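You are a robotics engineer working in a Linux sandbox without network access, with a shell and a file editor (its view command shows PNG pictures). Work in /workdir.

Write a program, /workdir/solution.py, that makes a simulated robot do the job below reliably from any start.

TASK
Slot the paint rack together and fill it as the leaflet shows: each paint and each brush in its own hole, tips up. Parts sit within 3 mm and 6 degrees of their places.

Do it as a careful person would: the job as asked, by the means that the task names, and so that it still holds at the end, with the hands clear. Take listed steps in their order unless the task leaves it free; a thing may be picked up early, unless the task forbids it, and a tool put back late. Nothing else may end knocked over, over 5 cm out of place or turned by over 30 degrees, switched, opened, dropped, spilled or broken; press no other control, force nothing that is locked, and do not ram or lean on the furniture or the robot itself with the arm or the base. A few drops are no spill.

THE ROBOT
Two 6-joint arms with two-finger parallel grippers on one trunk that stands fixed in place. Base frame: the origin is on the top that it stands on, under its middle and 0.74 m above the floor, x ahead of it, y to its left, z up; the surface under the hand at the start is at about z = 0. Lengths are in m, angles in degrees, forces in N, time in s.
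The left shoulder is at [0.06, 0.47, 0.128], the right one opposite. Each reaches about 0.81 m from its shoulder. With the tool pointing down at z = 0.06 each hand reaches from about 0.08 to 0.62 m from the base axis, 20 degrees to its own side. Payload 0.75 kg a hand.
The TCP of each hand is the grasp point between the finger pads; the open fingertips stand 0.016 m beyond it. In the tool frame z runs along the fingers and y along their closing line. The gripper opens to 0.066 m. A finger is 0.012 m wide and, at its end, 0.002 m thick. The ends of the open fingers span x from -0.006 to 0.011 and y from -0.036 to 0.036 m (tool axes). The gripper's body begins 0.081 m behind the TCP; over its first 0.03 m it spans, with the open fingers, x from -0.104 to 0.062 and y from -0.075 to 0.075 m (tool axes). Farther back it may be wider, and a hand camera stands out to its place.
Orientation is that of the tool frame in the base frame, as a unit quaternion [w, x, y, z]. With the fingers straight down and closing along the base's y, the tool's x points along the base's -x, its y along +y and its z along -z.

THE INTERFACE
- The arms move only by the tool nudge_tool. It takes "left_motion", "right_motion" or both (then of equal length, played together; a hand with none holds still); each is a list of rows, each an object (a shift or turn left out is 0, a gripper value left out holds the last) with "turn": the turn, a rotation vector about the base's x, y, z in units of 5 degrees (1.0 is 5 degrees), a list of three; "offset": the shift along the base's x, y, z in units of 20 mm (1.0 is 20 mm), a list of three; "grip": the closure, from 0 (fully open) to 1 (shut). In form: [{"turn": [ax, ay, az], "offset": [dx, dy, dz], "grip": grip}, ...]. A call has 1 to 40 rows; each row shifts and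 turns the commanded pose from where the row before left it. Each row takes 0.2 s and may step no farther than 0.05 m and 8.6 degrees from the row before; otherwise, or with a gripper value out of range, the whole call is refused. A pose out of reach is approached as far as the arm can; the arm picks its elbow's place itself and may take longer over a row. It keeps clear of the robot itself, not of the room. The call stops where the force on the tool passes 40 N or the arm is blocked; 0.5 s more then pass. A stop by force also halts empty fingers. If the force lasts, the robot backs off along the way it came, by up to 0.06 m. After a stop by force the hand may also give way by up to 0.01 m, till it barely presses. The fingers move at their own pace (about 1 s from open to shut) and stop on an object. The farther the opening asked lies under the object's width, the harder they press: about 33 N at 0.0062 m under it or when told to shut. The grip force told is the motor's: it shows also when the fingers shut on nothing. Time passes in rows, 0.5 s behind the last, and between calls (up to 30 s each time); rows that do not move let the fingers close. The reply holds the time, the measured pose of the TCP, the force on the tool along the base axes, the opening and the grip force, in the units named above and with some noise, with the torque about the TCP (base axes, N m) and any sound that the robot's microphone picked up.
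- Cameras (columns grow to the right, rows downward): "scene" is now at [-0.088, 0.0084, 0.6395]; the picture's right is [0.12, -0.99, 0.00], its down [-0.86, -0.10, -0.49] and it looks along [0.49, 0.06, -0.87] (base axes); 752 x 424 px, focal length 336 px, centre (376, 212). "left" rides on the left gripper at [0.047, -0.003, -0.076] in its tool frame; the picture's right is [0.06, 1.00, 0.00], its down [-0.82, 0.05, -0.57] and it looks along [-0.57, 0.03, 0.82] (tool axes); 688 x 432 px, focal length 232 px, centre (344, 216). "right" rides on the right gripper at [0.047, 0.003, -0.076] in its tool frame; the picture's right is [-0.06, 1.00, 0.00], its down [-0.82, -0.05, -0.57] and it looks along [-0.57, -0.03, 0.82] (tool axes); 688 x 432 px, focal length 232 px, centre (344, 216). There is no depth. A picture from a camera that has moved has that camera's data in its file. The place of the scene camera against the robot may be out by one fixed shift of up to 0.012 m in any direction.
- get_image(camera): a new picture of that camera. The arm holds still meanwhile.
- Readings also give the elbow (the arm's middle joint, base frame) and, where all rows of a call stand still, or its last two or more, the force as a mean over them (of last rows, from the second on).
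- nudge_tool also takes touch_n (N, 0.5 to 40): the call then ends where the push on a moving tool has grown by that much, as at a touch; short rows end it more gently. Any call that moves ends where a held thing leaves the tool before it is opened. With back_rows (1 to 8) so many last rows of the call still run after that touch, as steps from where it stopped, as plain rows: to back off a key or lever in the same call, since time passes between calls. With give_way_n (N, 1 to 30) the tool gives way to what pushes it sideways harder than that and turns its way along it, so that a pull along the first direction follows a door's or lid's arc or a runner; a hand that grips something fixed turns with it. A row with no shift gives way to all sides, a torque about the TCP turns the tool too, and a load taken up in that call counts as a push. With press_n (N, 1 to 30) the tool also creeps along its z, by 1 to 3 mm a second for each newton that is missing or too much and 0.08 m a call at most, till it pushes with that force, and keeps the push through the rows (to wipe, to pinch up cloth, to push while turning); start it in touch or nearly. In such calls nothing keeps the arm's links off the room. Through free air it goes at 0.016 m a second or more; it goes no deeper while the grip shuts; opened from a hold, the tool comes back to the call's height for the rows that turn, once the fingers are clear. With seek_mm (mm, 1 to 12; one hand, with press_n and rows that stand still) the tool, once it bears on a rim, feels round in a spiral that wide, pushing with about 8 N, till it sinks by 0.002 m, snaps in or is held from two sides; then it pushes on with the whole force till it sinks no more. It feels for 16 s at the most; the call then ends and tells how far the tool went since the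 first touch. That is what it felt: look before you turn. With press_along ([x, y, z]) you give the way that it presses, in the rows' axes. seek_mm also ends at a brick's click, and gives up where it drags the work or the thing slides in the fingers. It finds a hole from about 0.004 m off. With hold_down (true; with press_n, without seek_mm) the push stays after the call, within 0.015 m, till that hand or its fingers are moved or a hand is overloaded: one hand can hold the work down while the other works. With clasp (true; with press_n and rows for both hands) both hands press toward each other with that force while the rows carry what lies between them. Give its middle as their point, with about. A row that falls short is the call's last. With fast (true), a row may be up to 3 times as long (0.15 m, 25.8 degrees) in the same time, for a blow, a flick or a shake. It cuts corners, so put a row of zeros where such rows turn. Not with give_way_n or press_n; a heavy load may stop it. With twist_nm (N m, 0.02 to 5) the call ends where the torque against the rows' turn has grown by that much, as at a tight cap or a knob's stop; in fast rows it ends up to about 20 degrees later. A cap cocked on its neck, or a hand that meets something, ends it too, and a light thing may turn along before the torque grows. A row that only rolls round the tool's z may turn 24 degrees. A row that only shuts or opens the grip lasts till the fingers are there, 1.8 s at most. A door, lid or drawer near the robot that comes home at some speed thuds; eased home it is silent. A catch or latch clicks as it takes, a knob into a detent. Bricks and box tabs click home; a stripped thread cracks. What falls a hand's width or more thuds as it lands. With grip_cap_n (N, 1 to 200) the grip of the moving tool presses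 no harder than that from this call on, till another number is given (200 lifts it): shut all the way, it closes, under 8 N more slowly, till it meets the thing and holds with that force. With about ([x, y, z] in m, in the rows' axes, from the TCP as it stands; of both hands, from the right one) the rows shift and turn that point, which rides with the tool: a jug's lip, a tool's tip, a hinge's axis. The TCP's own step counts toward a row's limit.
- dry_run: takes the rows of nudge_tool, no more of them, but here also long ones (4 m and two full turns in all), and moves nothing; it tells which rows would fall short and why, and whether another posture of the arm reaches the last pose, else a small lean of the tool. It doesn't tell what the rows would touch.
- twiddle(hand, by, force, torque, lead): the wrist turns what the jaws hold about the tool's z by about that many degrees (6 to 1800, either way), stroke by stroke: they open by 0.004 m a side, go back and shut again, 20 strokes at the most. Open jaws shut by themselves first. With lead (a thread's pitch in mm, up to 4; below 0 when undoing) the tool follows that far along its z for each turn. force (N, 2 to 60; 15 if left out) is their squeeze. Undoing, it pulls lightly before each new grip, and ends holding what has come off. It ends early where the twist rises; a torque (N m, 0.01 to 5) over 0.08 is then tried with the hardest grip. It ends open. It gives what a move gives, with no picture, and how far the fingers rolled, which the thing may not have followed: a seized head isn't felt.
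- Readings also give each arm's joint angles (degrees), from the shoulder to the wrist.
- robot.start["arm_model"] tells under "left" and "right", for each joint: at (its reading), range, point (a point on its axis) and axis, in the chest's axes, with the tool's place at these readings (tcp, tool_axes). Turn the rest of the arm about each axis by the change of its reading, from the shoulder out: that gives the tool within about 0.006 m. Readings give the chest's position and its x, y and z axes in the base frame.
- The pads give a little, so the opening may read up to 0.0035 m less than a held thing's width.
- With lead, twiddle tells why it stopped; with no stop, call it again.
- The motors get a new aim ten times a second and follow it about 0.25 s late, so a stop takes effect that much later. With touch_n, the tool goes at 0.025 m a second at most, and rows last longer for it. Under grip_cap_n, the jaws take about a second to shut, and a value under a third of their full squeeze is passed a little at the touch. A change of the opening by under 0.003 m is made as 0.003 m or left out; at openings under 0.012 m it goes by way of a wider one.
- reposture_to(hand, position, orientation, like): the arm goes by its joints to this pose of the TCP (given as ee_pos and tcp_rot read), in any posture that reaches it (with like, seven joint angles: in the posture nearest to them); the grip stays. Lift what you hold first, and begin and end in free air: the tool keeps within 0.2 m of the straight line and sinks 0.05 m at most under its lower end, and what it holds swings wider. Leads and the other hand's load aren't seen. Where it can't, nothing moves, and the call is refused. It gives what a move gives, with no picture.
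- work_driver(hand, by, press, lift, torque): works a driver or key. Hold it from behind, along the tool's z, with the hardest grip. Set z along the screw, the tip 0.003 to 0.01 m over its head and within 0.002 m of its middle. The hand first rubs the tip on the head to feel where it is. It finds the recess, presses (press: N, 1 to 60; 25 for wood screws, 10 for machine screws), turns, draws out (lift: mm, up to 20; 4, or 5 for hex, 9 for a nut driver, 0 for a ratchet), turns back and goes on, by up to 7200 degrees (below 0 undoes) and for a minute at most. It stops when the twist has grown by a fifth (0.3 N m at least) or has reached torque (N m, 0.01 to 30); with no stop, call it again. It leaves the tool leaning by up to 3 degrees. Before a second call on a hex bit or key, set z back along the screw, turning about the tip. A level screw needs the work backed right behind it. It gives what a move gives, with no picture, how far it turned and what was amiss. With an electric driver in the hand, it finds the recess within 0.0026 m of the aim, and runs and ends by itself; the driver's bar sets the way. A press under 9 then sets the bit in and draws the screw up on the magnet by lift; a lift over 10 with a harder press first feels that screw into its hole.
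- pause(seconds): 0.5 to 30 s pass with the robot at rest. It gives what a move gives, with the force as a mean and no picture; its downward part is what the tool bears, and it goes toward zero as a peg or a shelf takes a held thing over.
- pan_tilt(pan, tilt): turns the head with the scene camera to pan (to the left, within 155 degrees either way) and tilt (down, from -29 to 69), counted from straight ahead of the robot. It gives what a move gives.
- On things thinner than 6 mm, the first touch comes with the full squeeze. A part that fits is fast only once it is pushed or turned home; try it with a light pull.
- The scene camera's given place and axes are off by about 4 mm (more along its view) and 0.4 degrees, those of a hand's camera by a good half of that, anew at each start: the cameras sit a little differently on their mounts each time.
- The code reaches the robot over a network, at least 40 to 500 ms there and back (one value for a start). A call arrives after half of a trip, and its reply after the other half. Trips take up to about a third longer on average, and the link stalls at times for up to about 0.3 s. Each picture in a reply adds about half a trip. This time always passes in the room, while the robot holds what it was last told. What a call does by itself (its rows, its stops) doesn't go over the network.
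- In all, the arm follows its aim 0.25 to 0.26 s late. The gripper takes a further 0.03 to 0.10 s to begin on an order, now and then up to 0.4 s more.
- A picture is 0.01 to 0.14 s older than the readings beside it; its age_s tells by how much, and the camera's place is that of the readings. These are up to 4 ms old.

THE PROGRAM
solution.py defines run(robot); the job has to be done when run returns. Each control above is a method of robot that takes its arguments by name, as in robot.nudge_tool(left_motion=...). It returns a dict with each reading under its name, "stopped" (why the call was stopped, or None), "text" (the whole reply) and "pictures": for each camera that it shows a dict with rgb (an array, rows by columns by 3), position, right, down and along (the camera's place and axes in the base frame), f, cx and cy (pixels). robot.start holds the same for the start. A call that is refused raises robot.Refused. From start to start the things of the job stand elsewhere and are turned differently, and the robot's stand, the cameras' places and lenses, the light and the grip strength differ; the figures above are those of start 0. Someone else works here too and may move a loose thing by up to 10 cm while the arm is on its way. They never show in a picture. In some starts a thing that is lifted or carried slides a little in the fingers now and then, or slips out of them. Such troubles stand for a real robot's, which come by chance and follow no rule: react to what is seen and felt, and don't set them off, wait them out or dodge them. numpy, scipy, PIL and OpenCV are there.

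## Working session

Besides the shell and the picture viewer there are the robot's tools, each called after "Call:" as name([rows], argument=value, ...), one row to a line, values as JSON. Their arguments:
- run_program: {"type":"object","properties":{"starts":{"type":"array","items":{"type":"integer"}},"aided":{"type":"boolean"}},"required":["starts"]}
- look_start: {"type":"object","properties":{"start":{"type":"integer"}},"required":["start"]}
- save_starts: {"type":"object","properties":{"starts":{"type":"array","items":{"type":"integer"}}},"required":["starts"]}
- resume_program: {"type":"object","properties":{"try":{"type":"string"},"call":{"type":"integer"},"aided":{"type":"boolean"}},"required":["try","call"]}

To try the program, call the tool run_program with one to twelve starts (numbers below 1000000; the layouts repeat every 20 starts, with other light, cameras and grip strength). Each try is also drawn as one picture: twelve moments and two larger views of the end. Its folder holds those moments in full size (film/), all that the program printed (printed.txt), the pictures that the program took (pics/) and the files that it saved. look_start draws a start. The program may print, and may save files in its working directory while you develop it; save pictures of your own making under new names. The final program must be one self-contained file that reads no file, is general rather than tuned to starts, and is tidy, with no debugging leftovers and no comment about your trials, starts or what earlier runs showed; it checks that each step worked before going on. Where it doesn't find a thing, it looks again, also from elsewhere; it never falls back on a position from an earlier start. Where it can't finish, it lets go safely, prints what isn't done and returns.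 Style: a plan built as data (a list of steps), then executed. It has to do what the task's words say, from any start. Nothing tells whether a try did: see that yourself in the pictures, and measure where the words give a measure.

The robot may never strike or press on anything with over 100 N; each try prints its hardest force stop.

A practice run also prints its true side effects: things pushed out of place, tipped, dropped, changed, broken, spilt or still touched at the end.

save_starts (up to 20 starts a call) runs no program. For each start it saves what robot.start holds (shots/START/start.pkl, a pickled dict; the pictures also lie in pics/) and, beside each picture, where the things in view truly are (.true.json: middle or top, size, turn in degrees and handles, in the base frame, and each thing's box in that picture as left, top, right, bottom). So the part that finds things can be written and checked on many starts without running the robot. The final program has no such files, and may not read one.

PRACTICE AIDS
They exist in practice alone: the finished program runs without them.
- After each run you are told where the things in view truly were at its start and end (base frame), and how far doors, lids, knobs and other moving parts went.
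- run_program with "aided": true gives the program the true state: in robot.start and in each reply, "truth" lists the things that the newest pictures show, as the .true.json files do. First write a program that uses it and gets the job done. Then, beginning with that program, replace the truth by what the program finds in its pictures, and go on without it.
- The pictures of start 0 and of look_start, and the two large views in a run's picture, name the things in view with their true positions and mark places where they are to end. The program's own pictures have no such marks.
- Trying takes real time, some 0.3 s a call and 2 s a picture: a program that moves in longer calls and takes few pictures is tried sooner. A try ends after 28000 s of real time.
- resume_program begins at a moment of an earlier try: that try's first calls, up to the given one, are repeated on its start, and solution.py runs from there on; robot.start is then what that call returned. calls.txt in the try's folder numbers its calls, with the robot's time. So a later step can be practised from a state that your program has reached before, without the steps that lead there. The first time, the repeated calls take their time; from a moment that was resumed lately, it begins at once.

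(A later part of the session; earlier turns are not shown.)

```bash
cd /workdir && ls && cat build.py && wc -l src/* dev/*
```

```text
build.py
dev
pics
runs
shots
solution.py
src
start0
survey.py
t1.py
t2.py
v
import glob,sys
s=''.join(open(f).read() for f in sorted(glob.glob('/workdir/src/*.py')))
open('/workdir/dev/core.py','w').write(s)
for x in sys.argv[1:]: s+='\n\n'+open(f'/workdir/dev/{x}.py').read()
open('/workdir/solution.py','w').write(s.rstrip('\n')+'\n')
print(len(s.splitlines()),'lines')
    113 src/00_head.py
    123 src/10_mat.py
    118 src/20_arm.py
      0 dev/__pycache__
     27 dev/calib.py
    354 dev/core.py
     63 dev/ex.py
     67 dev/grid.py
      9 dev/plot.py
     23 dev/rect.py
     54 dev/x_geo.py
     19 dev/x_jit.py
     58 dev/x_rig.py
   1028 totalwc: dev/__pycache__: Is a directory
```

```bash
cd /workdir && cat src/00_head.py src/10_mat.py src/20_arm.py
```

```text
"""Slots the paint rack together and fills it as its leaflet shows.

The grid of the cutting mat tells where each camera truly is, and from that both arms are
calibrated. The parts are found by their colours and measured by their edges, on the table and in
the fingers. The leaflet is written down as a list of steps; each one is planned against a model
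of the room, carried out and checked.
"""
import itertools
from dataclasses import dataclass, field

import cv2
import numpy as np
from scipy.optimize import least_squares
from scipy.spatial.transform import Rotation

MM = 0.001
DEG = np.pi / 180
X, Y, Z = np.eye(3)


class Setback(Exception):
    """Something did not go as planned; the step may be tried again."""


# ------------------------------------------------------------------------------------------------
# Poses: 4 x 4 matrices, singly or in stacks
# ------------------------------------------------------------------------------------------------

def pose(place=(0, 0, 0), axes=np.eye(3)):
    place, axes = np.asarray(place, float), np.asarray(axes, float)
    out = np.zeros(np.broadcast_shapes(place.shape[:-1], axes.shape[:-2]) + (4, 4))
    out[..., :3, :3], out[..., :3, 3], out[..., 3, 3] = axes, place, 1
    return out


def shift(x=0.0, y=0.0, z=0.0):
    return pose((x, y, z))


def spin(axis, angle):
    """The turn about the x (0), y (1) or z (2) axis."""
    out = np.zeros(np.shape(angle) + (4, 4))
    i, j = (axis + 1) % 3, (axis + 2) % 3
    out[..., axis, axis] = out[..., 3, 3] = 1
    out[..., i, i] = out[..., j, j] = np.cos(angle)
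    out[..., j, i] = np.sin(angle)
    out[..., i, j] = -out[..., j, i]
    return out


def inverse(frame):
    axes = np.swapaxes(frame[..., :3, :3], -1, -2)
    return pose(-(axes @ frame[..., :3, 3:])[..., 0], axes)


def carry(frame, points):
    """Points given in a frame, expressed in that frame's parent."""
    points = np.asarray(points, float)
    if points.ndim == 1:
        return frame[..., :3, :3] @ points + frame[..., :3, 3]
    return points @ np.swapaxes(frame[..., :3, :3], -1, -2) + frame[..., None, :3, 3]


def turn_matrix(vector):
    return Rotation.from_rotvec(vector).as_matrix()


def turn_between(first, second):
    """The rotation vector, in the parent's axes, that takes the first pose to the second."""
    relative = second[..., :3, :3] @ np.swapaxes(first[..., :3, :3], -1, -2)
    return Rotation.from_matrix(relative).as_rotvec()


def difference(first, second):
    """Shift and rotation vector, in the parent's axes, from the first pose to the second."""
    return np.concatenate([second[..., :3, 3] - first[..., :3, 3], turn_between(first, second)], -1)


def displaced(frame, change):
    """The pose that differs from `frame` by `change`."""
    change = np.asarray(change, float)
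    return pose(frame[:3, 3] + change[..., :3], turn_matrix(change[..., 3:]) @ frame[:3, :3])


def apart(first, second):
    """Distance and angle between two poses."""
    change = difference(first, second)
    return length(change[..., :3]), length(change[..., 3:])


def straight(first, second, step, turn_step=3 * DEG):
    """Poses along the straight way, without the first one."""
    distance, angle = apart(first, second)
    count = int(max(distance / step, angle / turn_step)) + 1
    return displaced(first, np.arange(1, count + 1)[:, None] / count * difference(first, second))


def on_table(x, y, heading=0.0, z=0.0):
    return shift(x, y, z) @ spin(2, heading)


def heading_of(frame):
    return np.arctan2(frame[1, 0], frame[0, 0])


def length(vectors):
    return np.linalg.norm(vectors, axis=-1)


def unit(vectors):
    return vectors / np.maximum(length(vectors), 1e-12)[..., None]


# ------------------------------------------------------------------------------------------------
# The cutting mat: its grid tells where a camera truly is
# ------------------------------------------------------------------------------------------------

GRID = 12.7 * MM
HEAVY_EVERY = 4


def reported_pose(picture):
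    left, _, right = np.linalg.svd(np.array([picture[k] for k in ("right", "down", "along")]).T)
    return pose(picture["position"], left @ right)


def mat_lines(rgb):
    """Points on the mat's light lines: pixel places, normals of the lines and their strengths."""
    red, green, blue = cv2.split(cv2.GaussianBlur(rgb.astype(np.float32), (0, 0), 1))
    bluish = (blue > 1.2 * red + 4) & (green > 1.05 * red) & (blue > 1.04 * green) & (blue > 35)
    on_mat = cv2.erode(bluish.astype(np.uint8), np.ones((5, 5), np.uint8), borderValue=0) > 0
    light = cv2.GaussianBlur(np.log(rgb.astype(np.float32).sum(2) + 20), (0, 0), 1)
    du, dv, duu, dvv, duv = (cv2.Sobel(light, cv2.CV_32F, a, b) * (a + b) / 8
                             for a, b in ((1, 0), (0, 1), (2, 0), (0, 2), (1, 1)))
    spread = np.hypot((duu - dvv) / 2, duv)
    strength = spread - (duu + dvv) / 2
    v, u = np.nonzero(on_mat & (strength > 0.004) & (np.abs(2 * spread - strength) < 0.45 * strength))
    angle = np.arctan2(-2 * duv[v, u], dvv[v, u] - duu[v, u]) / 2
    normals = np.stack([np.cos(angle), np.sin(angle)], 1)
    slope = du[v, u] * normals[:, 0] + dv[v, u] * normals[:, 1]
    to_crest = (slope / strength[v, u])[:, None] * normals
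    crest = np.abs(to_crest).max(1) < 0.55
    return (np.stack([u, v], 1) + to_crest + 0.5)[crest], normals[crest], strength[v, u][crest]


def number_lines(spots, middle, family):
    """Numbers the lines of one family in a small patch; also tells which points sit on one."""
    across, along = ((spots - middle) / GRID).T[[family, 1 - family]]
    warps = np.arange(-0.24, 0.25, 0.02)
    waves = np.exp(2j * np.pi * np.outer(1 + warps, across)) @ np.exp(2j * np.pi * np.outer(along, warps))
    i, j = np.unravel_index(np.argmax(np.abs(waves)), waves.shape)
    phase = np.angle(waves[i, j]) / (2 * np.pi)
    count = (1 + warps[i]) * across + warps[j] * along - phase
    return np.round(count) + np.round(middle[family] / GRID + phase), np.abs(count - np.round(count)) < 0.15


def camera_over_mat(picture, guess):
    """The camera's pose, counted from a crossing of heavy lines as `guess` is, or None."""
    pixels, normals, strength = mat_lines(picture["rgb"])
    rays = np.c_[(pixels - (picture["cx"], picture["cy"])) / picture["f"], np.ones(len(pixels))]
    axes, height = guess[:3, :3], guess[2, 3]
    planes = np.abs(np.c_[normals, -(normals * rays[:, :2]).sum(1)] @ axes.T)[:, :2]
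    family = planes.argmax(1)
    ways = rays @ axes.T
    fall = np.maximum(-ways[:, 2], 1e-3)
    slant = np.choose(family, ways.T[:2]) / fall
    pixel_size = length(axes[family, :2] + slant[:, None] * axes[2, :2]) / fall * height / picture["f"]
    usable = (GRID / pixel_size > 4.5) & (planes.min(1) < 0.45 * planes.max(1))
    if usable.sum() < 600:
        return None
    kept = np.flatnonzero(usable & (strength > 0.35 * np.percentile(strength[usable], 75)))
    kept = np.random.default_rng(0).permutation(kept)[:6000]
    rays, family, strength, pixel_size = rays[kept], family[kept], strength[kept], pixel_size[kept]
    spots = guess[:2, 3] + ways[kept, :2] / fall[kept, None] * height

    seeds = spots[:150]
    near = length(seeds[:, None] - spots) < 35 * MM
    richness = np.minimum(*(near @ ((family == k) * np.sqrt(pixel_size)) for k in (0, 1)))
    prior = 1 / np.array([0.03, 0.03, 0.01, 0.08, 0.08, 0.08]) ** 2
    for _ in range(3):
        seed = seeds[np.argmax(richness)]
        richness[length(seeds - seed) < 40 * MM] *= 0.1
        reach = length(spots - seed)
        numbers, weights, camera = np.zeros(len(rays)), np.zeros(len(rays)), guess
        for k in (0, 1):
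            patch = (reach < 35 * MM) & (family == k)
            numbers[patch], weights[patch] = number_lines(spots[patch], seed, k)
        for radius in (0, 0, 0.045, 0.06, 0.085, 0.12, 0.18, 0.3, 2, 2, 2):
            ways = rays @ camera[:3, :3].T
            slant = -np.choose(family, ways.T[:2]) / ways[:, 2]
            across = camera[family, 3] + camera[2, 3] * slant
            if radius:
                numbers = np.round(across / GRID)
            miss = (across - numbers * GRID) / pixel_size
            if radius:
                weights = (reach < radius) / (1 + (miss / (0.5 if radius > 1 else 1)) ** 2) ** 2
            by_shift = np.c_[family == 0, family == 1, slant]
            by_turn = np.cross(ways, by_shift) * (-camera[2, 3] / ways[:, 2:])
            slopes = np.c_[by_shift, by_turn] / pixel_size[:, None]
            weighted = slopes.T * weights
            camera = displaced(camera, np.linalg.solve(weighted @ slopes + np.diag(prior),
                                                       -weighted @ miss - prior * difference(guess, camera)))
        hits = np.abs(miss) < 0.7
        if hits.mean() > 0.7:
            break
    else:
        return None

    period = GRID * HEAVY_EVERY
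    for k in (0, 1):
        lines = [strength[hits & (family == k) & (numbers % HEAVY_EVERY == n)] for n in range(HEAVY_EVERY)]
        if min(map(len, lines)) < 10:
            return None
        camera[k, 3] -= GRID * np.argmax([np.log(line).mean() for line in lines])
        camera[k, 3] += period * np.round((guess[k, 3] - camera[k, 3]) / period)
    return camera


class Mat:
    """The frame that everything is measured in: fixed to the mat, and close to the base frame."""

    def __init__(self, pictures):
        period = GRID * HEAVY_EVERY
        phases = np.zeros(2, complex)
        for picture in pictures:
            reported = reported_pose(picture)
            found = camera_over_mat(picture, reported)
            if found is not None:
                phases += np.exp(2j * np.pi * (reported - found)[:2, 3] / period)
        self.crossing = shift(*np.angle(phases) / (2 * np.pi) * period)

    def locate(self, picture, guess):
        found = camera_over_mat(picture, inverse(self.crossing) @ guess)
        return None if found is None else self.crossing @ found


# ------------------------------------------------------------------------------------------------
# An arm: its links, how it truly differs from its readings, and how its soft joints follow
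# ------------------------------------------------------------------------------------------------

UPPER_ARM, ELBOW_CRANK, FOREARM, WRIST_TO_TCP = 0.3, 0.05955, 0.3, 0.1997
JOINT_LOW = np.array([-60, -95, 24, -168, -98, -170]) * DEG
JOINT_HIGH = np.array([150, 66, 165, 168, 122, 170]) * DEG
FULL_OPENING = 0.066
FINGERS_DOWN = spin(1, np.pi)

# Spread of: the stand's shift and tilt, the joints' zeros, the camera's shift and turn on its mount.
ERROR_SPREAD = np.r_[np.array([8, 8, 2]) * MM, np.array([0.5, 0.5, 0.8, 0.6, 0.6, 2.5, 2.5, 3]) * DEG,
                     np.array([1.5, 1.5, 4]) * MM, np.array([0.15, 0.15, 0.15]) * DEG]


class Arm:
    def __init__(self, side, start):
        model = start["arm_model"][side]
        self.side = side
        self.sign = 1 if side == "right" else -1
        self.shoulder = np.add(model["point"][1], (0, 0, start["chest position"][2]))
        self.joints = np.delete(model["at"], 2) * DEG
        self.reported_mount = inverse(self.read_pose(self.joints)) @ reported_pose(start["pictures"][side])
        self.aim = self.read_pose(self.joints)
        self.trim = np.zeros((2, 6))
        self.opening = self.asked_opening = start[side + "_width"]
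        self.force = np.zeros(3)
        self.held = self.in_hand = None
        self.sightings = []
        self.set_errors(np.zeros(len(ERROR_SPREAD)))

    def set_errors(self, errors):
        self.errors = errors
        self.stand = pose(self.shoulder + errors[:3], turn_matrix([*errors[3:5], 0]))
        self.zeros = errors[5:11]
        self.mount = self.reported_mount @ pose(errors[11:14], turn_matrix(errors[14:17]))

    def links(self, joints):
        """The frames of the upper arm, the forearm and the tool, counted from the shoulder."""
        waist, lift, elbow, roll, bend, twist = np.moveaxis(joints, -1, 0)
        upper = spin(2, self.sign * waist) @ spin(1, lift)
        fore = upper @ shift(ELBOW_CRANK, 0, UPPER_ARM) @ spin(1, elbow)
        wrist = fore @ shift(z=FOREARM) @ spin(2, self.sign * roll) @ spin(1, bend)
        return upper, fore, wrist @ spin(2, self.sign * twist) @ shift(z=WRIST_TO_TCP)

    def solve(self, tool):
        """Joint angles for a tool pose counted from the shoulder; a stretched arm if it is too far."""
        wrist = carry(tool, (0, 0, -WRIST_TO_TCP))
        upper, span = np.hypot(UPPER_ARM, ELBOW_CRANK), length(wrist)
        waist = np.arctan2(wrist[..., 1], wrist[..., 0])
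        slope = np.arctan2(length(wrist[..., :2]), wrist[..., 2])
        at_shoulder = np.arccos(np.clip((upper ** 2 + span ** 2 - FOREARM ** 2) / (2 * upper * span), -1, 1))
        at_wrist = np.arccos(np.clip((FOREARM ** 2 + span ** 2 - upper ** 2) / (2 * FOREARM * span), -1, 1))
        lift = slope - at_shoulder - np.arctan2(ELBOW_CRANK, UPPER_ARM)
        rest = spin(1, -slope - at_wrist) @ spin(2, -waist) @ tool
        return np.stack([self.sign * waist, lift, slope + at_wrist - lift,
                         self.sign * np.arctan2(rest[..., 1, 2], rest[..., 0, 2]),
                         np.arccos(np.clip(rest[..., 2, 2], -1, 1)),
                         self.sign * np.arctan2(rest[..., 2, 1], -rest[..., 2, 0])], -1)

    def read_pose(self, joints):
        return pose(self.shoulder) @ self.links(joints)[2]

    def read_joints(self, tool):
        return self.solve(pose(-self.shoulder) @ tool)

    def tool_at(self, joints):
        """Where the tool truly is when the joints read so."""
        return self.stand @ self.links(joints + self.zeros)[2]

    def joints_for(self, tool):
        """What the joints read when the tool truly is there."""
        return self.solve(inverse(self.stand) @ tool) - self.zeros

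    @property
    def tool(self):
        return self.tool_at(self.joints)

    @staticmethod
    def within_range(joints):
        return ((joints > JOINT_LOW) & (joints < JOINT_HIGH)).all(-1)

    def take_readings(self, reply):
        """Joins the joint angles with the finer reading of the tool's pose."""
        joints = np.delete(reply[self.side + "_joint angles"], 2) * DEG
        w, *vector = reply[self.side + "_tcp_rot"]
        read = pose(reply[self.side + "_ee_pos"], Rotation.from_quat([*vector, w]).as_matrix())
        here, noise = self.read_pose(joints), np.repeat([1e-4, 8e-4], 3)
        slopes = difference(here, self.read_pose(joints + 1e-5 * np.eye(6))) / 1e-5 / noise
        self.joints = joints + np.linalg.solve(slopes @ slopes.T + np.eye(6) / 5e-4 ** 2,
                                               slopes @ (difference(here, read) / noise))
        self.opening = reply[self.side + "_width"]
        self.force = np.array(reply[self.side + "_wrist_force"])

    def joints_in(self, picture):
        return self.read_joints(reported_pose(picture) @ inverse(self.reported_mount))

    def calibrate(self, joints, camera):
        """Adds a true pose of the hand's camera and fits the arm's errors to all of them."""
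        self.sightings.append((joints, camera))
        all_joints, cameras = map(np.array, zip(*self.sightings))
        noise = np.repeat([0.2 * MM, 0.04 * DEG], 3)

        def misfit(scaled):
            self.set_errors(scaled * ERROR_SPREAD)
            return np.r_[(difference(self.tool_at(all_joints) @ self.mount, cameras) / noise).ravel(), scaled]

        fit = least_squares(misfit, self.errors / ERROR_SPREAD, loss="soft_l1", f_scale=3, max_nfev=15)
        self.set_errors(fit.x * ERROR_SPREAD)

    def dead_band(self, joints):
        """How far the aim has to lie from each joint to move it down (first row) or up in angle."""
        wrist = carry(self.links(joints)[1], (0, 0, FOREARM))
        lever = length(wrist[:2]) / 0.5
        return np.array([[-0.15, -0.1 - 1.7 * lever, -0.85, -0.2, -0.3, -0.15],
                         [0.15, 0.2 - 0.4 * lever, 0.05, 0.2, 0.2, 0.15]]) * DEG + self.trim
```

```bash
cd /workdir && cat dev/x_rig.py dev/x_geo.py dev/rect.py
```

```text
import pickle,time
np.set_printoptions(suppress=True,linewidth=200,legacy='1.25')
def ori(yaw=0,pitch=0,roll=0): return spin(2,yaw*DEG)@spin(1,-pitch*DEG)@spin(0,roll*DEG)@FINGERS_DOWN
def P(p,*a): return pose(p)@ori(*a)
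class XRig:
    def __init__(s,robot):
        s.robot=robot; st=robot.start; s.mat=Mat(st['pictures'].values()); s.mat.crossing=shift(.0148,.007); s.log=[]
        s.arms={h:Arm(h,st) for h in('left','right')}; s.L,s.R=s.arms.values()
        s.truth=st.get('truth')
        for h in s.arms: s.see(h,st['pictures'][h])
    def T(s,name,i=0):
        t=[t for t in s.truth if name in t['name']][i]; return on_table(*t['centre'][:2],t['yaw']*DEG)
    def see(s,c,pic=None,tag='',cal=True):
        if pic is None:
            r=s.robot.get_image(camera=c); pic=r['pictures'][c]; s.truth=r.get('truth') or s.truth
        a=s.arms.get(c); q=None
        if a: q=a.joints_in(pic); g=a.tool_at(q)@a.mount
        else: g=reported_pose(pic)
        f=s.mat.locate(pic,g)
        if a and f is not None and cal:
            d=difference(g,f)
            if len(a.sightings)<4 or length(d[:3])<.005: a.calibrate(q,f)
            g=a.tool_at(q)@a.mount
        s.log.append(dict(cam=c,pic=pic,tag=tag,fix=f,model=g,tool={h:a.tool for h,a in s.arms.items()},open={h:a.opening for h,a in s.arms.items()},mount={h:a.mount for h,a in s.arms.items()},truth=s.truth))
    def send(s,a,aims,grip=None,**kw):
        rows=[]
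        for T in aims:
            d=difference(a.aim,T); a.aim=T; rows.append({'offset':list(d[:3]/.02),'turn':list(d[3:]/DEG/5)})
            if grip is not None: rows[-1]['grip']=1-grip/FULL_OPENING
        for i in range(0,len(rows),40):
            r=s.robot.nudge_tool(**{a.side+'_motion':rows[i:i+40]},**kw)
            for b in s.arms.values(): b.take_readings(r)
            if r['stopped'] or 'short' in r['text']:
                print('STOP',r['stopped'],[l for l in r['text'].split('\n') if 'short' in l]); a.aim=a.read_pose(a.joints); break
        return r
    def follow(s,a,Q,**kw):
        assert a.within_range(Q).all(),np.round(Q[-1]/DEG)
        lead=a.read_joints(a.aim)-a.joints; prev=a.joints; out=[]
        for q in Q:
            lo,hi=a.dead_band(q); lead=np.clip(lead+8*(q-prev),lo,hi); prev=q; out.append(q+lead)
        return s.send(a,a.read_pose(np.array(out)),**kw)
    def line(s,a,T,step=.01,**kw): return s.follow(a,a.joints_for(straight(a.tool,T,step)),**kw)
    def go(s,a,T,**kw):
        q=a.joints_for(T); d,an=apart(a.tool,T); n=int(max(d/.02,an/4.5/DEG,np.abs(q-a.joints).max()/4.5/DEG))+2
        u=(1-np.cos(np.arange(1,n+1)/n*np.pi))/2
        return s.follow(a,a.joints+u[:,None]*(q-a.joints),**kw)
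    def settle(s,a,T,n=3):
        for i in range(n):
            if apart(a.tool,T)[0]<.001: break
            q=a.joints_for(T); s.send(a,[a.read_pose(a.read_joints(a.aim)+q-a.joints)])
    def grip(s,a,w): return s.send(a,[a.aim],grip=w)
    def warm(s):
        for a in s.arms.values():
            g=-a.sign
            for x,y,z,*o in ((.3,.12,.24,-60,-15,15),(.2,.14,.2,10,10,0),(.14,.2,.2,-130,-10,-15),(.33,.3,.2,-120,-20,10),(.36,.4,.25,40,-25,0),(.33,.32,.25,-30,0,0)):
                s.go(a,P([x,g*y,z],g*o[0],o[1],g*o[2])); s.see(a.side)
            print(np.round(a.errors/ERROR_SPREAD,2))
    def save(s): pickle.dump(s.log,open('log.pkl','wb')); print('\n'*3000)
def run(robot):
    s=XRig(robot); L,R=s.L,s.R
    try: body(s,L,R)
    finally: s.save()
def view(s,a,target,dist,O,tag,row=-.4):
    ray=a.mount[:3,:3]@unit(np.array([0,row,1.])); T=pose(np.array(target)-O[:3,:3]@(a.mount[:3,3]+ray*dist))@O
    if a.within_range(a.joints_for(T)): s.go(a,T); s.see(a.side,tag=tag)
    else: print('skip',tag,np.round(a.joints_for(T)/DEG))
def body(s,L,R):
    s.warm(); s.see('scene',tag='scene')
    B=s.T('base'); U=s.T('upper'); Lo=s.T('lower'); Ri=s.T('riser'); S=[s.T('side',i) for i in (0,1)]; S.sort(key=lambda t:t[0,3]); K=s.T('back')
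    s.go(R,P([.33,-.1,.2],60))
    for p in ([.08,.04,.01],[.08,-.04,.01]):
        for yaw in (20,110): view(s,R,carry(B,p),.17,ori(yaw),'base')
    view(s,R,carry(B,[0,0,0]),.2,ori(10),'base')
    s.go(R,P([.33,-.1,.2],60))
    for x in (-.06,.06): view(s,R,carry(U,[x,0,.02]),.13,ori(0),'upper')
    view(s,R,carry(U,[0,-.04,.0]),.2,ori(0),'rest')
    view(s,R,[.52,-.33,.08],.17,ori(-10,35),'brush',-.1)
    view(s,R,[.52,-.33,.08],.17,ori(20,35),'brush',-.1)
    s.go(R,P([.25,-.25,.2],60))
    for x in (-.06,.04): view(s,R,carry(Lo,[x,0,.006]),.13,ori(120),'lower')
    s.go(R,P([.15,-.25,.2],60))
    view(s,R,[.225,-.124,.04],.14,ori(70,30),'bottle',-.2)
    s.go(R,P([.25,-.2,.2],80))
    # side panel, held up before the right camera
    for name,F,z in (('side',S[0]@spin(2,np.pi/2),.05),('back',K,.09)):
        G=F@shift(z=z)@FINGERS_DOWN
        if G[1,0]<0: G=G@spin(2,np.pi)
        s.go(L,shift(z=.1)@G,grip=.025); s.line(L,shift(z=.05)@G); s.settle(L,shift(z=.05)@G); s.see('left',tag=name+'_pre'); s.line(L,G,.005); s.settle(L,G); print(difference(L.tool,G)*1000)
        r=s.grip(L,0); print(L.opening,r['left_gripper_force']); G=L.tool
        s.line(L,shift(z=.14)@G); s.see('left',tag=name+'_held')
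        s.go(L,P([.27,.08,.24],0))
        c=carry(L.tool,[0,0,.015 if name=='side' else .04])
        for dx,yaw in ((0,90),(.04,75),(-.04,105)):
            view(s,R,c+[dx*(1 if name=='side' else 2),0,0],.15,ori(yaw,55),name+'_side',-.35)
        s.go(R,P([.25,-.2,.2],80))
        s.go(L,shift(z=.14)@G); s.line(L,shift(z=.03)@G); s.settle(L,shift(z=.026)@G,6); s.line(L,shift(z=.002)@G,.003); print(difference(L.tool,G)*1000); s.grip(L,.025); s.line(L,shift(z=.1)@G)
    s.go(L,P([.25,.22,.2],-80),grip=.066)
    G=Ri@shift(z=.025)@FINGERS_DOWN
    if G[1,0]>0: G=G@spin(2,np.pi)
    s.go(R,shift(z=.1)@G); s.see('right',tag='riser'); s.line(R,G,.005); s.settle(R,G); r=s.grip(R,0); print(R.opening); G=R.tool
    s.line(R,shift(z=.15)@G); s.see('right',tag='riser_held')
    s.go(R,P([.25,-.03,.27],0,0,80))
    c=carry(R.tool,[0,0,.025])
    for dx in (0,.05,-.05): view(s,L,c+[dx,0,0],.14,ori(-90,55),'riser_under',-.35)
    s.go(L,P([.25,.22,.2],-80))
    s.go(R,shift(z=.15)@G); s.line(R,G); s.grip(R,.066); s.line(R,shift(z=.15)@G)
    # the right gripper, seen by the left camera
    for w in (.066,.02):
        for yaw in (-90,-45,0,45,90,135,180):
            s.go(R,P([.27,-.08,.15],yaw),grip=w)
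            if yaw==-90: view(s,L,carry(R.tool,[0,0,-.06]),.3,ori(-90,50),'x',-.3)
            s.see('left',tag='hand'); s.see('scene',tag='hand'); s.see('right',tag='own')
import sys,pickle; sys.path.insert(0,'/workdir/dev')
from core import *
np.set_printoptions(suppress=True,linewidth=200,legacy='1.25')
def cam(l): return l['fix'] if l['fix'] is not None and (l['cam']=='scene' or apart(l['fix'],l['model'])[0]<.002) else l['model']
def proj(l,W):
    c=carry(inverse(cam(l)),W.reshape(-1,3)); P=l['pic']; uv=c[:,:2]/np.maximum(c[:,2:],1e-3)*P['f']+(P['cx']-.5,P['cy']-.5)
    return uv.reshape(W.shape[:-1]+(2,))
def rect(l,F,xr,yr,sc=6,tick=10,gamma=1):
    xs=np.arange(xr[0],xr[1],1/sc); ys=np.arange(yr[1],yr[0],-1/sc); A,B=np.meshgrid(xs,ys)
    W=carry(F,np.stack([A,B,0*A],-1).reshape(-1,3)*MM).reshape(A.shape+(3,)); uv=proj(l,W).astype('f')
    im=cv2.remap(l['pic']['rgb'],uv[...,0],uv[...,1],cv2.INTER_CUBIC)[:,:,::-1].copy()
    im=(255*(im/255)**gamma).astype(np.uint8)
    if tick:
        for x in range(-300,300,tick):
            u=int(round((x-xr[0])*sc)); cv2.putText(im,str(x),(u-8,10),0,.35,(0,255,255),1)
            for y in range(-300,300,tick):
                v=int(round((yr[1]-y)*sc)); cv2.circle(im,(u,v),1,(0,0,255),-1)
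                if x==0: cv2.putText(im,str(y),(0,v+4),0,.35,(0,255,255),1)
    return im
def tile(ims,n,f='/workdir/v/a.jpg'):
    h=max(i.shape[0] for i in ims); w=max(i.shape[1] for i in ims)
    ims=[np.pad(i,((0,h-i.shape[0]),(0,w-i.shape[1]),(0,0))) for i in ims]; ims+=[ims[0]*0]*(-len(ims)%n)
    cv2.imwrite(f,np.vstack([np.hstack(ims[i:i+n]) for i in range(0,len(ims),n)]),[1,92])
```

View /workdir/start0/pics/000_scene.png

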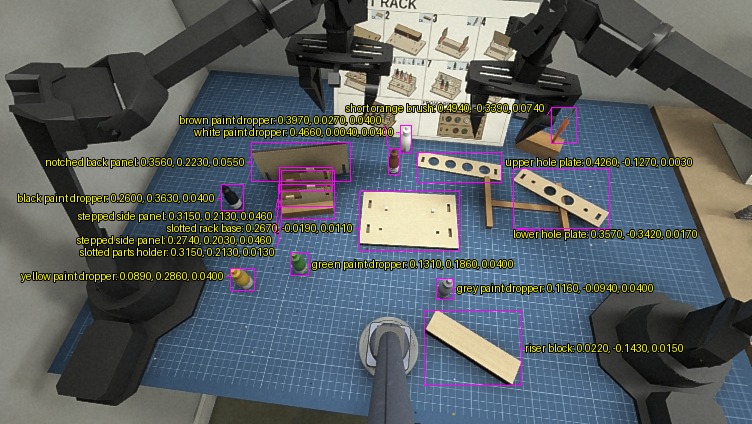

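```bash
cd /workdir && cat survey.py && python3 survey.py | head -80 && ls shots/0 shots/0/pics && head -c 1500 shots/0/pics/*scene.true.json
```

```text
import json,pickle,numpy as np,cv2
for s in range(20):
    T={}
    for c in ['scene','left','right']:
        for t in json.load(open(f'shots/{s}/pics/000_{c}.true.json'))['things']:
            T[(t['name'],tuple(t['centre']))]=t
    print('---',s)
    print('; '.join(f"{t['name'].replace(' paint dropper','').replace('slotted ','').replace('stepped ','').replace('notched ','').replace(' hole plate','').replace(' panel','')} {t['centre'][0]*1000:.0f},{t['centre'][1]*1000:.0f}"+(f",{t['centre'][2]*1000:.0f} y{t['yaw']:.0f}"+(f" t{t['tilt']}" if t['tilt'] else '') if 'dropper' not in t['name'] else (f" t{t['tilt']}" if t['tilt'] else '')) for t in T.values()))
--- 0
rack base 267,-19,11 y-87; riser block 22,-143,15 y64; side 315,213,46 y-166; side 274,203,46 y-166; back 356,223,55 y-76; upper 426,-127,3 y84; lower 357,-342,17 y53 t9; black 260,363; grey 116,-94; white 466,4; yellow 89,286; brown 397,27; green 131,186; short orange brush 494,-339,74 y-113; short teal brush 514,-291,74 y-113; parts holder 315,213,13 y-76
--- 1
rack base 166,26,11 y-73; riser block 207,-278,15 y174; side 421,308,46 y155; side 383,326,46 y155; back 459,290,55 y-115; upper 367,-255,15 y80 t4; lower 620,-361,3 y-108; black 328,29; grey 293,409; white 301,242; yellow 274,189; brown 384,40; green 439,92; short orange brush 498,-306,74 y-103; short teal brush 510,-255,74 y-103; parts holder 421,308,13 y-115
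--- 2
rack base 207,18,11 y-64; riser block 41,-182,15 y19; side 340,275,46 y-178; side 298,274,46 y-178; back 382,277,55 y-88; upper 368,-227,10 y89 t19; lower 210,-286,12 y-69 t25; black 339,136; grey -1,185; white 349,31; yellow 226,411; brown 174,270; green 382,-40; short orange brush 437,-296,74 y-109; short teal brush 454,-247,74 y-109; brush stand block 445,-272,20 y-19
--- 3
rack base 264,-24,11 y-93; riser block 142,-259,15 y22; side 388,265,46 y165; side 348,276,46 y165; back 429,255,55 y-105; upper 388,-276,17 y-102; lower 284,-317,12 y79 t24; black 378,13; grey 431,29; white 97,350; yellow 353,123; brown 20,77; green 434,-125; short orange brush 499,-339,74 y-98; short teal brush 506,-287,74 y-98; parts holder 388,265,13 y-105
--- 4
rack base 296,-25,11 y-90; riser block 165,-223,15 y21; side 382,216,46 y169; side 340,224,46 y169; back 423,208,55 y-101; upper 405,-89,3 y-93; lower 282,-387,14 y-15 t6; black 448,40; grey 263,361; white 398,55; yellow 64,327; brown 202,132; green 232,283; short orange brush 498,-318,74 y-93; short teal brush 500,-266,74 y-93; parts holder 382,216,13 y-101
--- 5
rack base 379,49,11 y87; riser block 230,-311,15 y107; side 448,270,46 y-179; side 406,269,46 y-179; back 490,270,55 y-89; upper 388,-273,15 y93 t4; lower 312,-269,14 y-91 t7; black 217,401; grey 250,-112; white 184,248; yellow 323,332; brown 399,374; green 294,199; short orange brush 515,-276,74 y-83; short teal brush 509,-224,74 y-83; ribbed parts rest 381,-220,7 y-90
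--- 6
rack base 377,30,11 y-87; riser block 129,-106,15 y-109; side 433,237,46 y-176; side 391,234,46 y-176; back 475,240,55 y-86; upper 429,-212,17 y-58; lower 327,-247,12 y122 t5; black 317,197; grey 412,385; white 175,210; yellow 241,197; brown 159,289; green 192,59; short orange brush 615,-269,74 y-64; short teal brush 593,-222,74 y-64; parts holder 433,237,13 y-86
--- 7
rack base 354,-9,11 y-86; riser block 210,-264,15 y-94; side 350,212,46 y-180; side 308,212,46 y-180; back 392,212,55 y-90; upper 385,-259,17 y-94; lower 58,-208,3 y76; black 238,122; grey 289,319; white 223,-52; yellow 235,354; brown 225,-124; green 230,183; short orange brush 516,-354,74 y-99; short teal brush 524,-303,74 y-99; parts holder 350,212,13 y-90
--- 8
rack base 276,-22,11 y-11; riser block 73,-304,15 y40; side 321,270,46 y-180; side 279,270,46 y-180; back 363,270,55 y-90; upper 303,-249,17 y-101; lower 207,-226,17 y81; black 84,218; grey 101,141; white 452,275; yellow 155,303; brown 190,379 t90; green 156,230; short orange brush 424,-287,74 y-72; short teal brush 408,-238,74 y-72; brush stand block 416,-263,20 y18
--- 9
rack base 331,26,11 y105; riser block -14,-120,15 y-33; side 329,267,46 y-179; side 287,266,46 y-179; back 371,268,55 y-89; upper 208,-251,17 y-93; lower 130,-247,17 y-93; black 79,179; grey 146,215; white 240,367; yellow 201,72; brown 18,237; green 432,329; short orange brush 389,-331,74 y-104; short teal brush 401,-280,74 y-104; leaflet 543,26,133 y-91
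--- 10
rack base 295,-23,11 y-86; riser block 36,-196,15 y54; side 385,229,46 y173; side 343,234,46 y173; back 426,225,55 y-97; upper 433,-127,3 y-74; lower 272,-280,17 y-116; black 119,102; grey 161,-155; white 355,135; yellow 240,190; brown 56,324; green 93,153; short orange brush 448,-387,74 y-100; short teal brush 457,-336,74 y-100; parts holder 385,229,13 y-97
--- 11
rack base 259,54,11 y83; riser block 218,-293,15 y93; side 347,268,46 y-175; side 305,264,46 y-175; back 389,272,55 y-85; upper 370,-249,17 y-87; lower 292,-253,17 y-87; black 448,84; grey 542,315; white 388,118; yellow 188,217; brown 210,409; green 373,-34; short orange brush 509,-259,74 y-102; short teal brush 520,-209,74 y-102; parts holder 347,268,13 y-85
--- 12
rack base 296,-25,11 y-90; riser block 201,-250,15 y-88; side 404,225,46 y170; side 362,232,46 y170; back 445,218,55 y-100; upper 312,-322,17 y-74; lower 87,-257,3 y-80; black 385,124; grey 233,131; white 414,-32; yellow 244,275; brown 118,278; green 319,369; short orange brush 480,-384,74 y-79; short teal brush 470,-333,74 y-79; parts holder 404,225,13 y-100
--- 13
rack base 313,27,11 y-86; riser block 143,-148,15 y-66; side 416,268,46 y-173; side 374,263,46 y-173; back 458,273,55 y-83; upper 457,42,3 y109; lower 316,-266,11 y45 t18; black 314,224; grey 549,299; white 46,165; yellow 284,392; brown 295,173; green 423,415; short orange brush 538,-261,74 y-104; short teal brush 551,-210,74 y-104; ribbed parts rest 381,-220,7 y-90
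--- 14
rack base 325,-5,11 y-88; riser block 144,-110,15 y-37; side 386,307,46 y154; side 348,325,46 y154; back 424,288,55 y-116; upper 363,-295,16 y-94 t8; lower 281,-236,17 y95; black 229,221; grey 57,335; white 200,144; yellow 161,51; brown 169,242; green 462,-82; short orange brush 454,-330,74 y-101; short teal brush 464,-279,74 y-101; parts holder 386,307,13 y-116
--- 15
rack base 227,-10,11 y136; riser block 211,-342,15 y85; side 397,221,46 y-166; side 356,211,46 y-166; back 438,231,55 y-76; upper 356,-471,3 y-11; lower 309,-242,17 y-97; black 79,207; grey 454,-8; white 385,18; yellow 225,162; brown 330,328; green 196,275; short orange brush 472,-341,74 y-87; short teal brush 469,-290,74 y-87; ribbed parts rest 348,-247,7 y-97
--- 16
rack base 347,-39,11 y31; riser block 215,-273,15 y-82; side 395,199,46 y-174; side 354,195,46 y-174; back 437,203,55 y-84; upper 359,-332,13 y82 t6; lower 65,-179,3 y-91; black 67,137; grey 163,50; white 252,339; yellow 212,187; brown 92,40; green 131,267; short orange brush 447,-395,74 y-86; short teal brush 443,-343,74 y-86; leaflet 587,-13,133 y-91
--- 17
rack base 346,25,11 y-90; riser block 169,-240,15 y-125; side 361,263,46 y-179; side 319,262,46 y-179; back 403,264,55 y-89; upper 487,-32,3 y-92; lower 361,-262,17 y-87; black 175,222; grey 73,247; white 184,69; yellow 264,400; brown 232,73; green 486,357; short orange brush 573,-301,74 y-59; short teal brush 546,-255,74 y-59; parts holder 361,263,13 y-89
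--- 18
rack base 363,-4,11 y-94; riser block 53,-209,15 y69; side 389,256,46 y-155; side 351,239,46 y-155; back 427,274,55 y-65; upper 265,-342,17 y-108; lower 232,-243,17 y-113; black 266,209; grey 200,242; white 190,-2; yellow 45,134; brown 237,32; green 163,336; short orange brush 442,-369,74 y-90; short teal brush 442,-317,74 y-90; parts holder 389,256,13 y-65
--- 19
rack base 327,-25,11 y-67; riser block 55,-183,15 y-34; side 371,220,46 y-180; side 329,220,46 y-180; back 413,220,55 y-90; upper 309,-287,17 y-75; lower 233,-307,17 y-75; black 160,340; grey 182,64; white 341,322; yellow 213,146; brown 143,267; green 360,377; short orange brush 521,-350,74 y-84; short teal brush 515,-298,74 y-84; leaflet 577,-16,133 y-95
shots/0:
pics
start.pkl

shots/0/pics:
000_left.json
000_left.png
000_left.true.json
000_right.json
000_right.png
000_right.true.json
000_scene.json
000_scene.png
000_scene.true.json
{"time_s": 0.0, "things": [{"name": "slotted rack base", "centre": [0.267, -0.019, 0.011], "size": [0.204, 0.128, 0.022], "yaw": -87.0, "tilt": 0, "foot_top_z": [0.0, 0.022], "box": [359, 191, 459, 250]}, {"name": "riser block", "centre": [0.022, -0.143, 0.015], "size": [0.16, 0.04, 0.03], "yaw": 64.0, "tilt": 0, "foot_top_z": [0.0, 0.03], "box": [424, 310, 521, 385]}, {"name": "stepped side panel", "centre": [0.315, 0.213, 0.046], "size": [0.006, 0.112, 0.081], "yaw": -166.0, "tilt": 0, "foot_top_z": [0.005, 0.086], "box": [279, 167, 332, 191]}, {"name": "stepped side panel", "centre": [0.274, 0.203, 0.046], "size": [0.006, 0.112, 0.081], "yaw": -166.0, "tilt": 0, "foot_top_z": [0.005, 0.086], "box": [278, 184, 334, 206]}, {"name": "notched back panel", "centre": [0.356, 0.223, 0.055], "size": [0.196, 0.006, 0.1], "yaw": -76.0, "tilt": 0, "foot_top_z": [0.005, 0.105], "box":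 [251, 142, 350, 181]}, {"name": "upper hole plate", "centre": [0.426, -0.127, 0.003], "size": [0.196, 0.044, 0.006], "yaw": 84.0, "tilt": 0, "foot_top_z": [0.0, 0.006], "box": [417, 152, 501, 182]}, {"name": "lower hole plate", "centre": [0.357, -0.342, 0.017], "size": [0.196, 0.044, 0.006], "yaw": 53.0, "tilt": 9, "foot_top_z": [0.0, 0.034], "box": [513, 168, 609, 228]}, {"name": "black paint dropper", "centre": [0.26, 0.363, 0.04], "size": [0.024, 0.024, 0.079], "yaw": -143.0, "tilt": 0, "foot_top_z": [0.0, 0.079], "box": [221, 184, 243, 210]}, {"name": "grey paint dropper", "centre": [0.116, -0.094, 0
```

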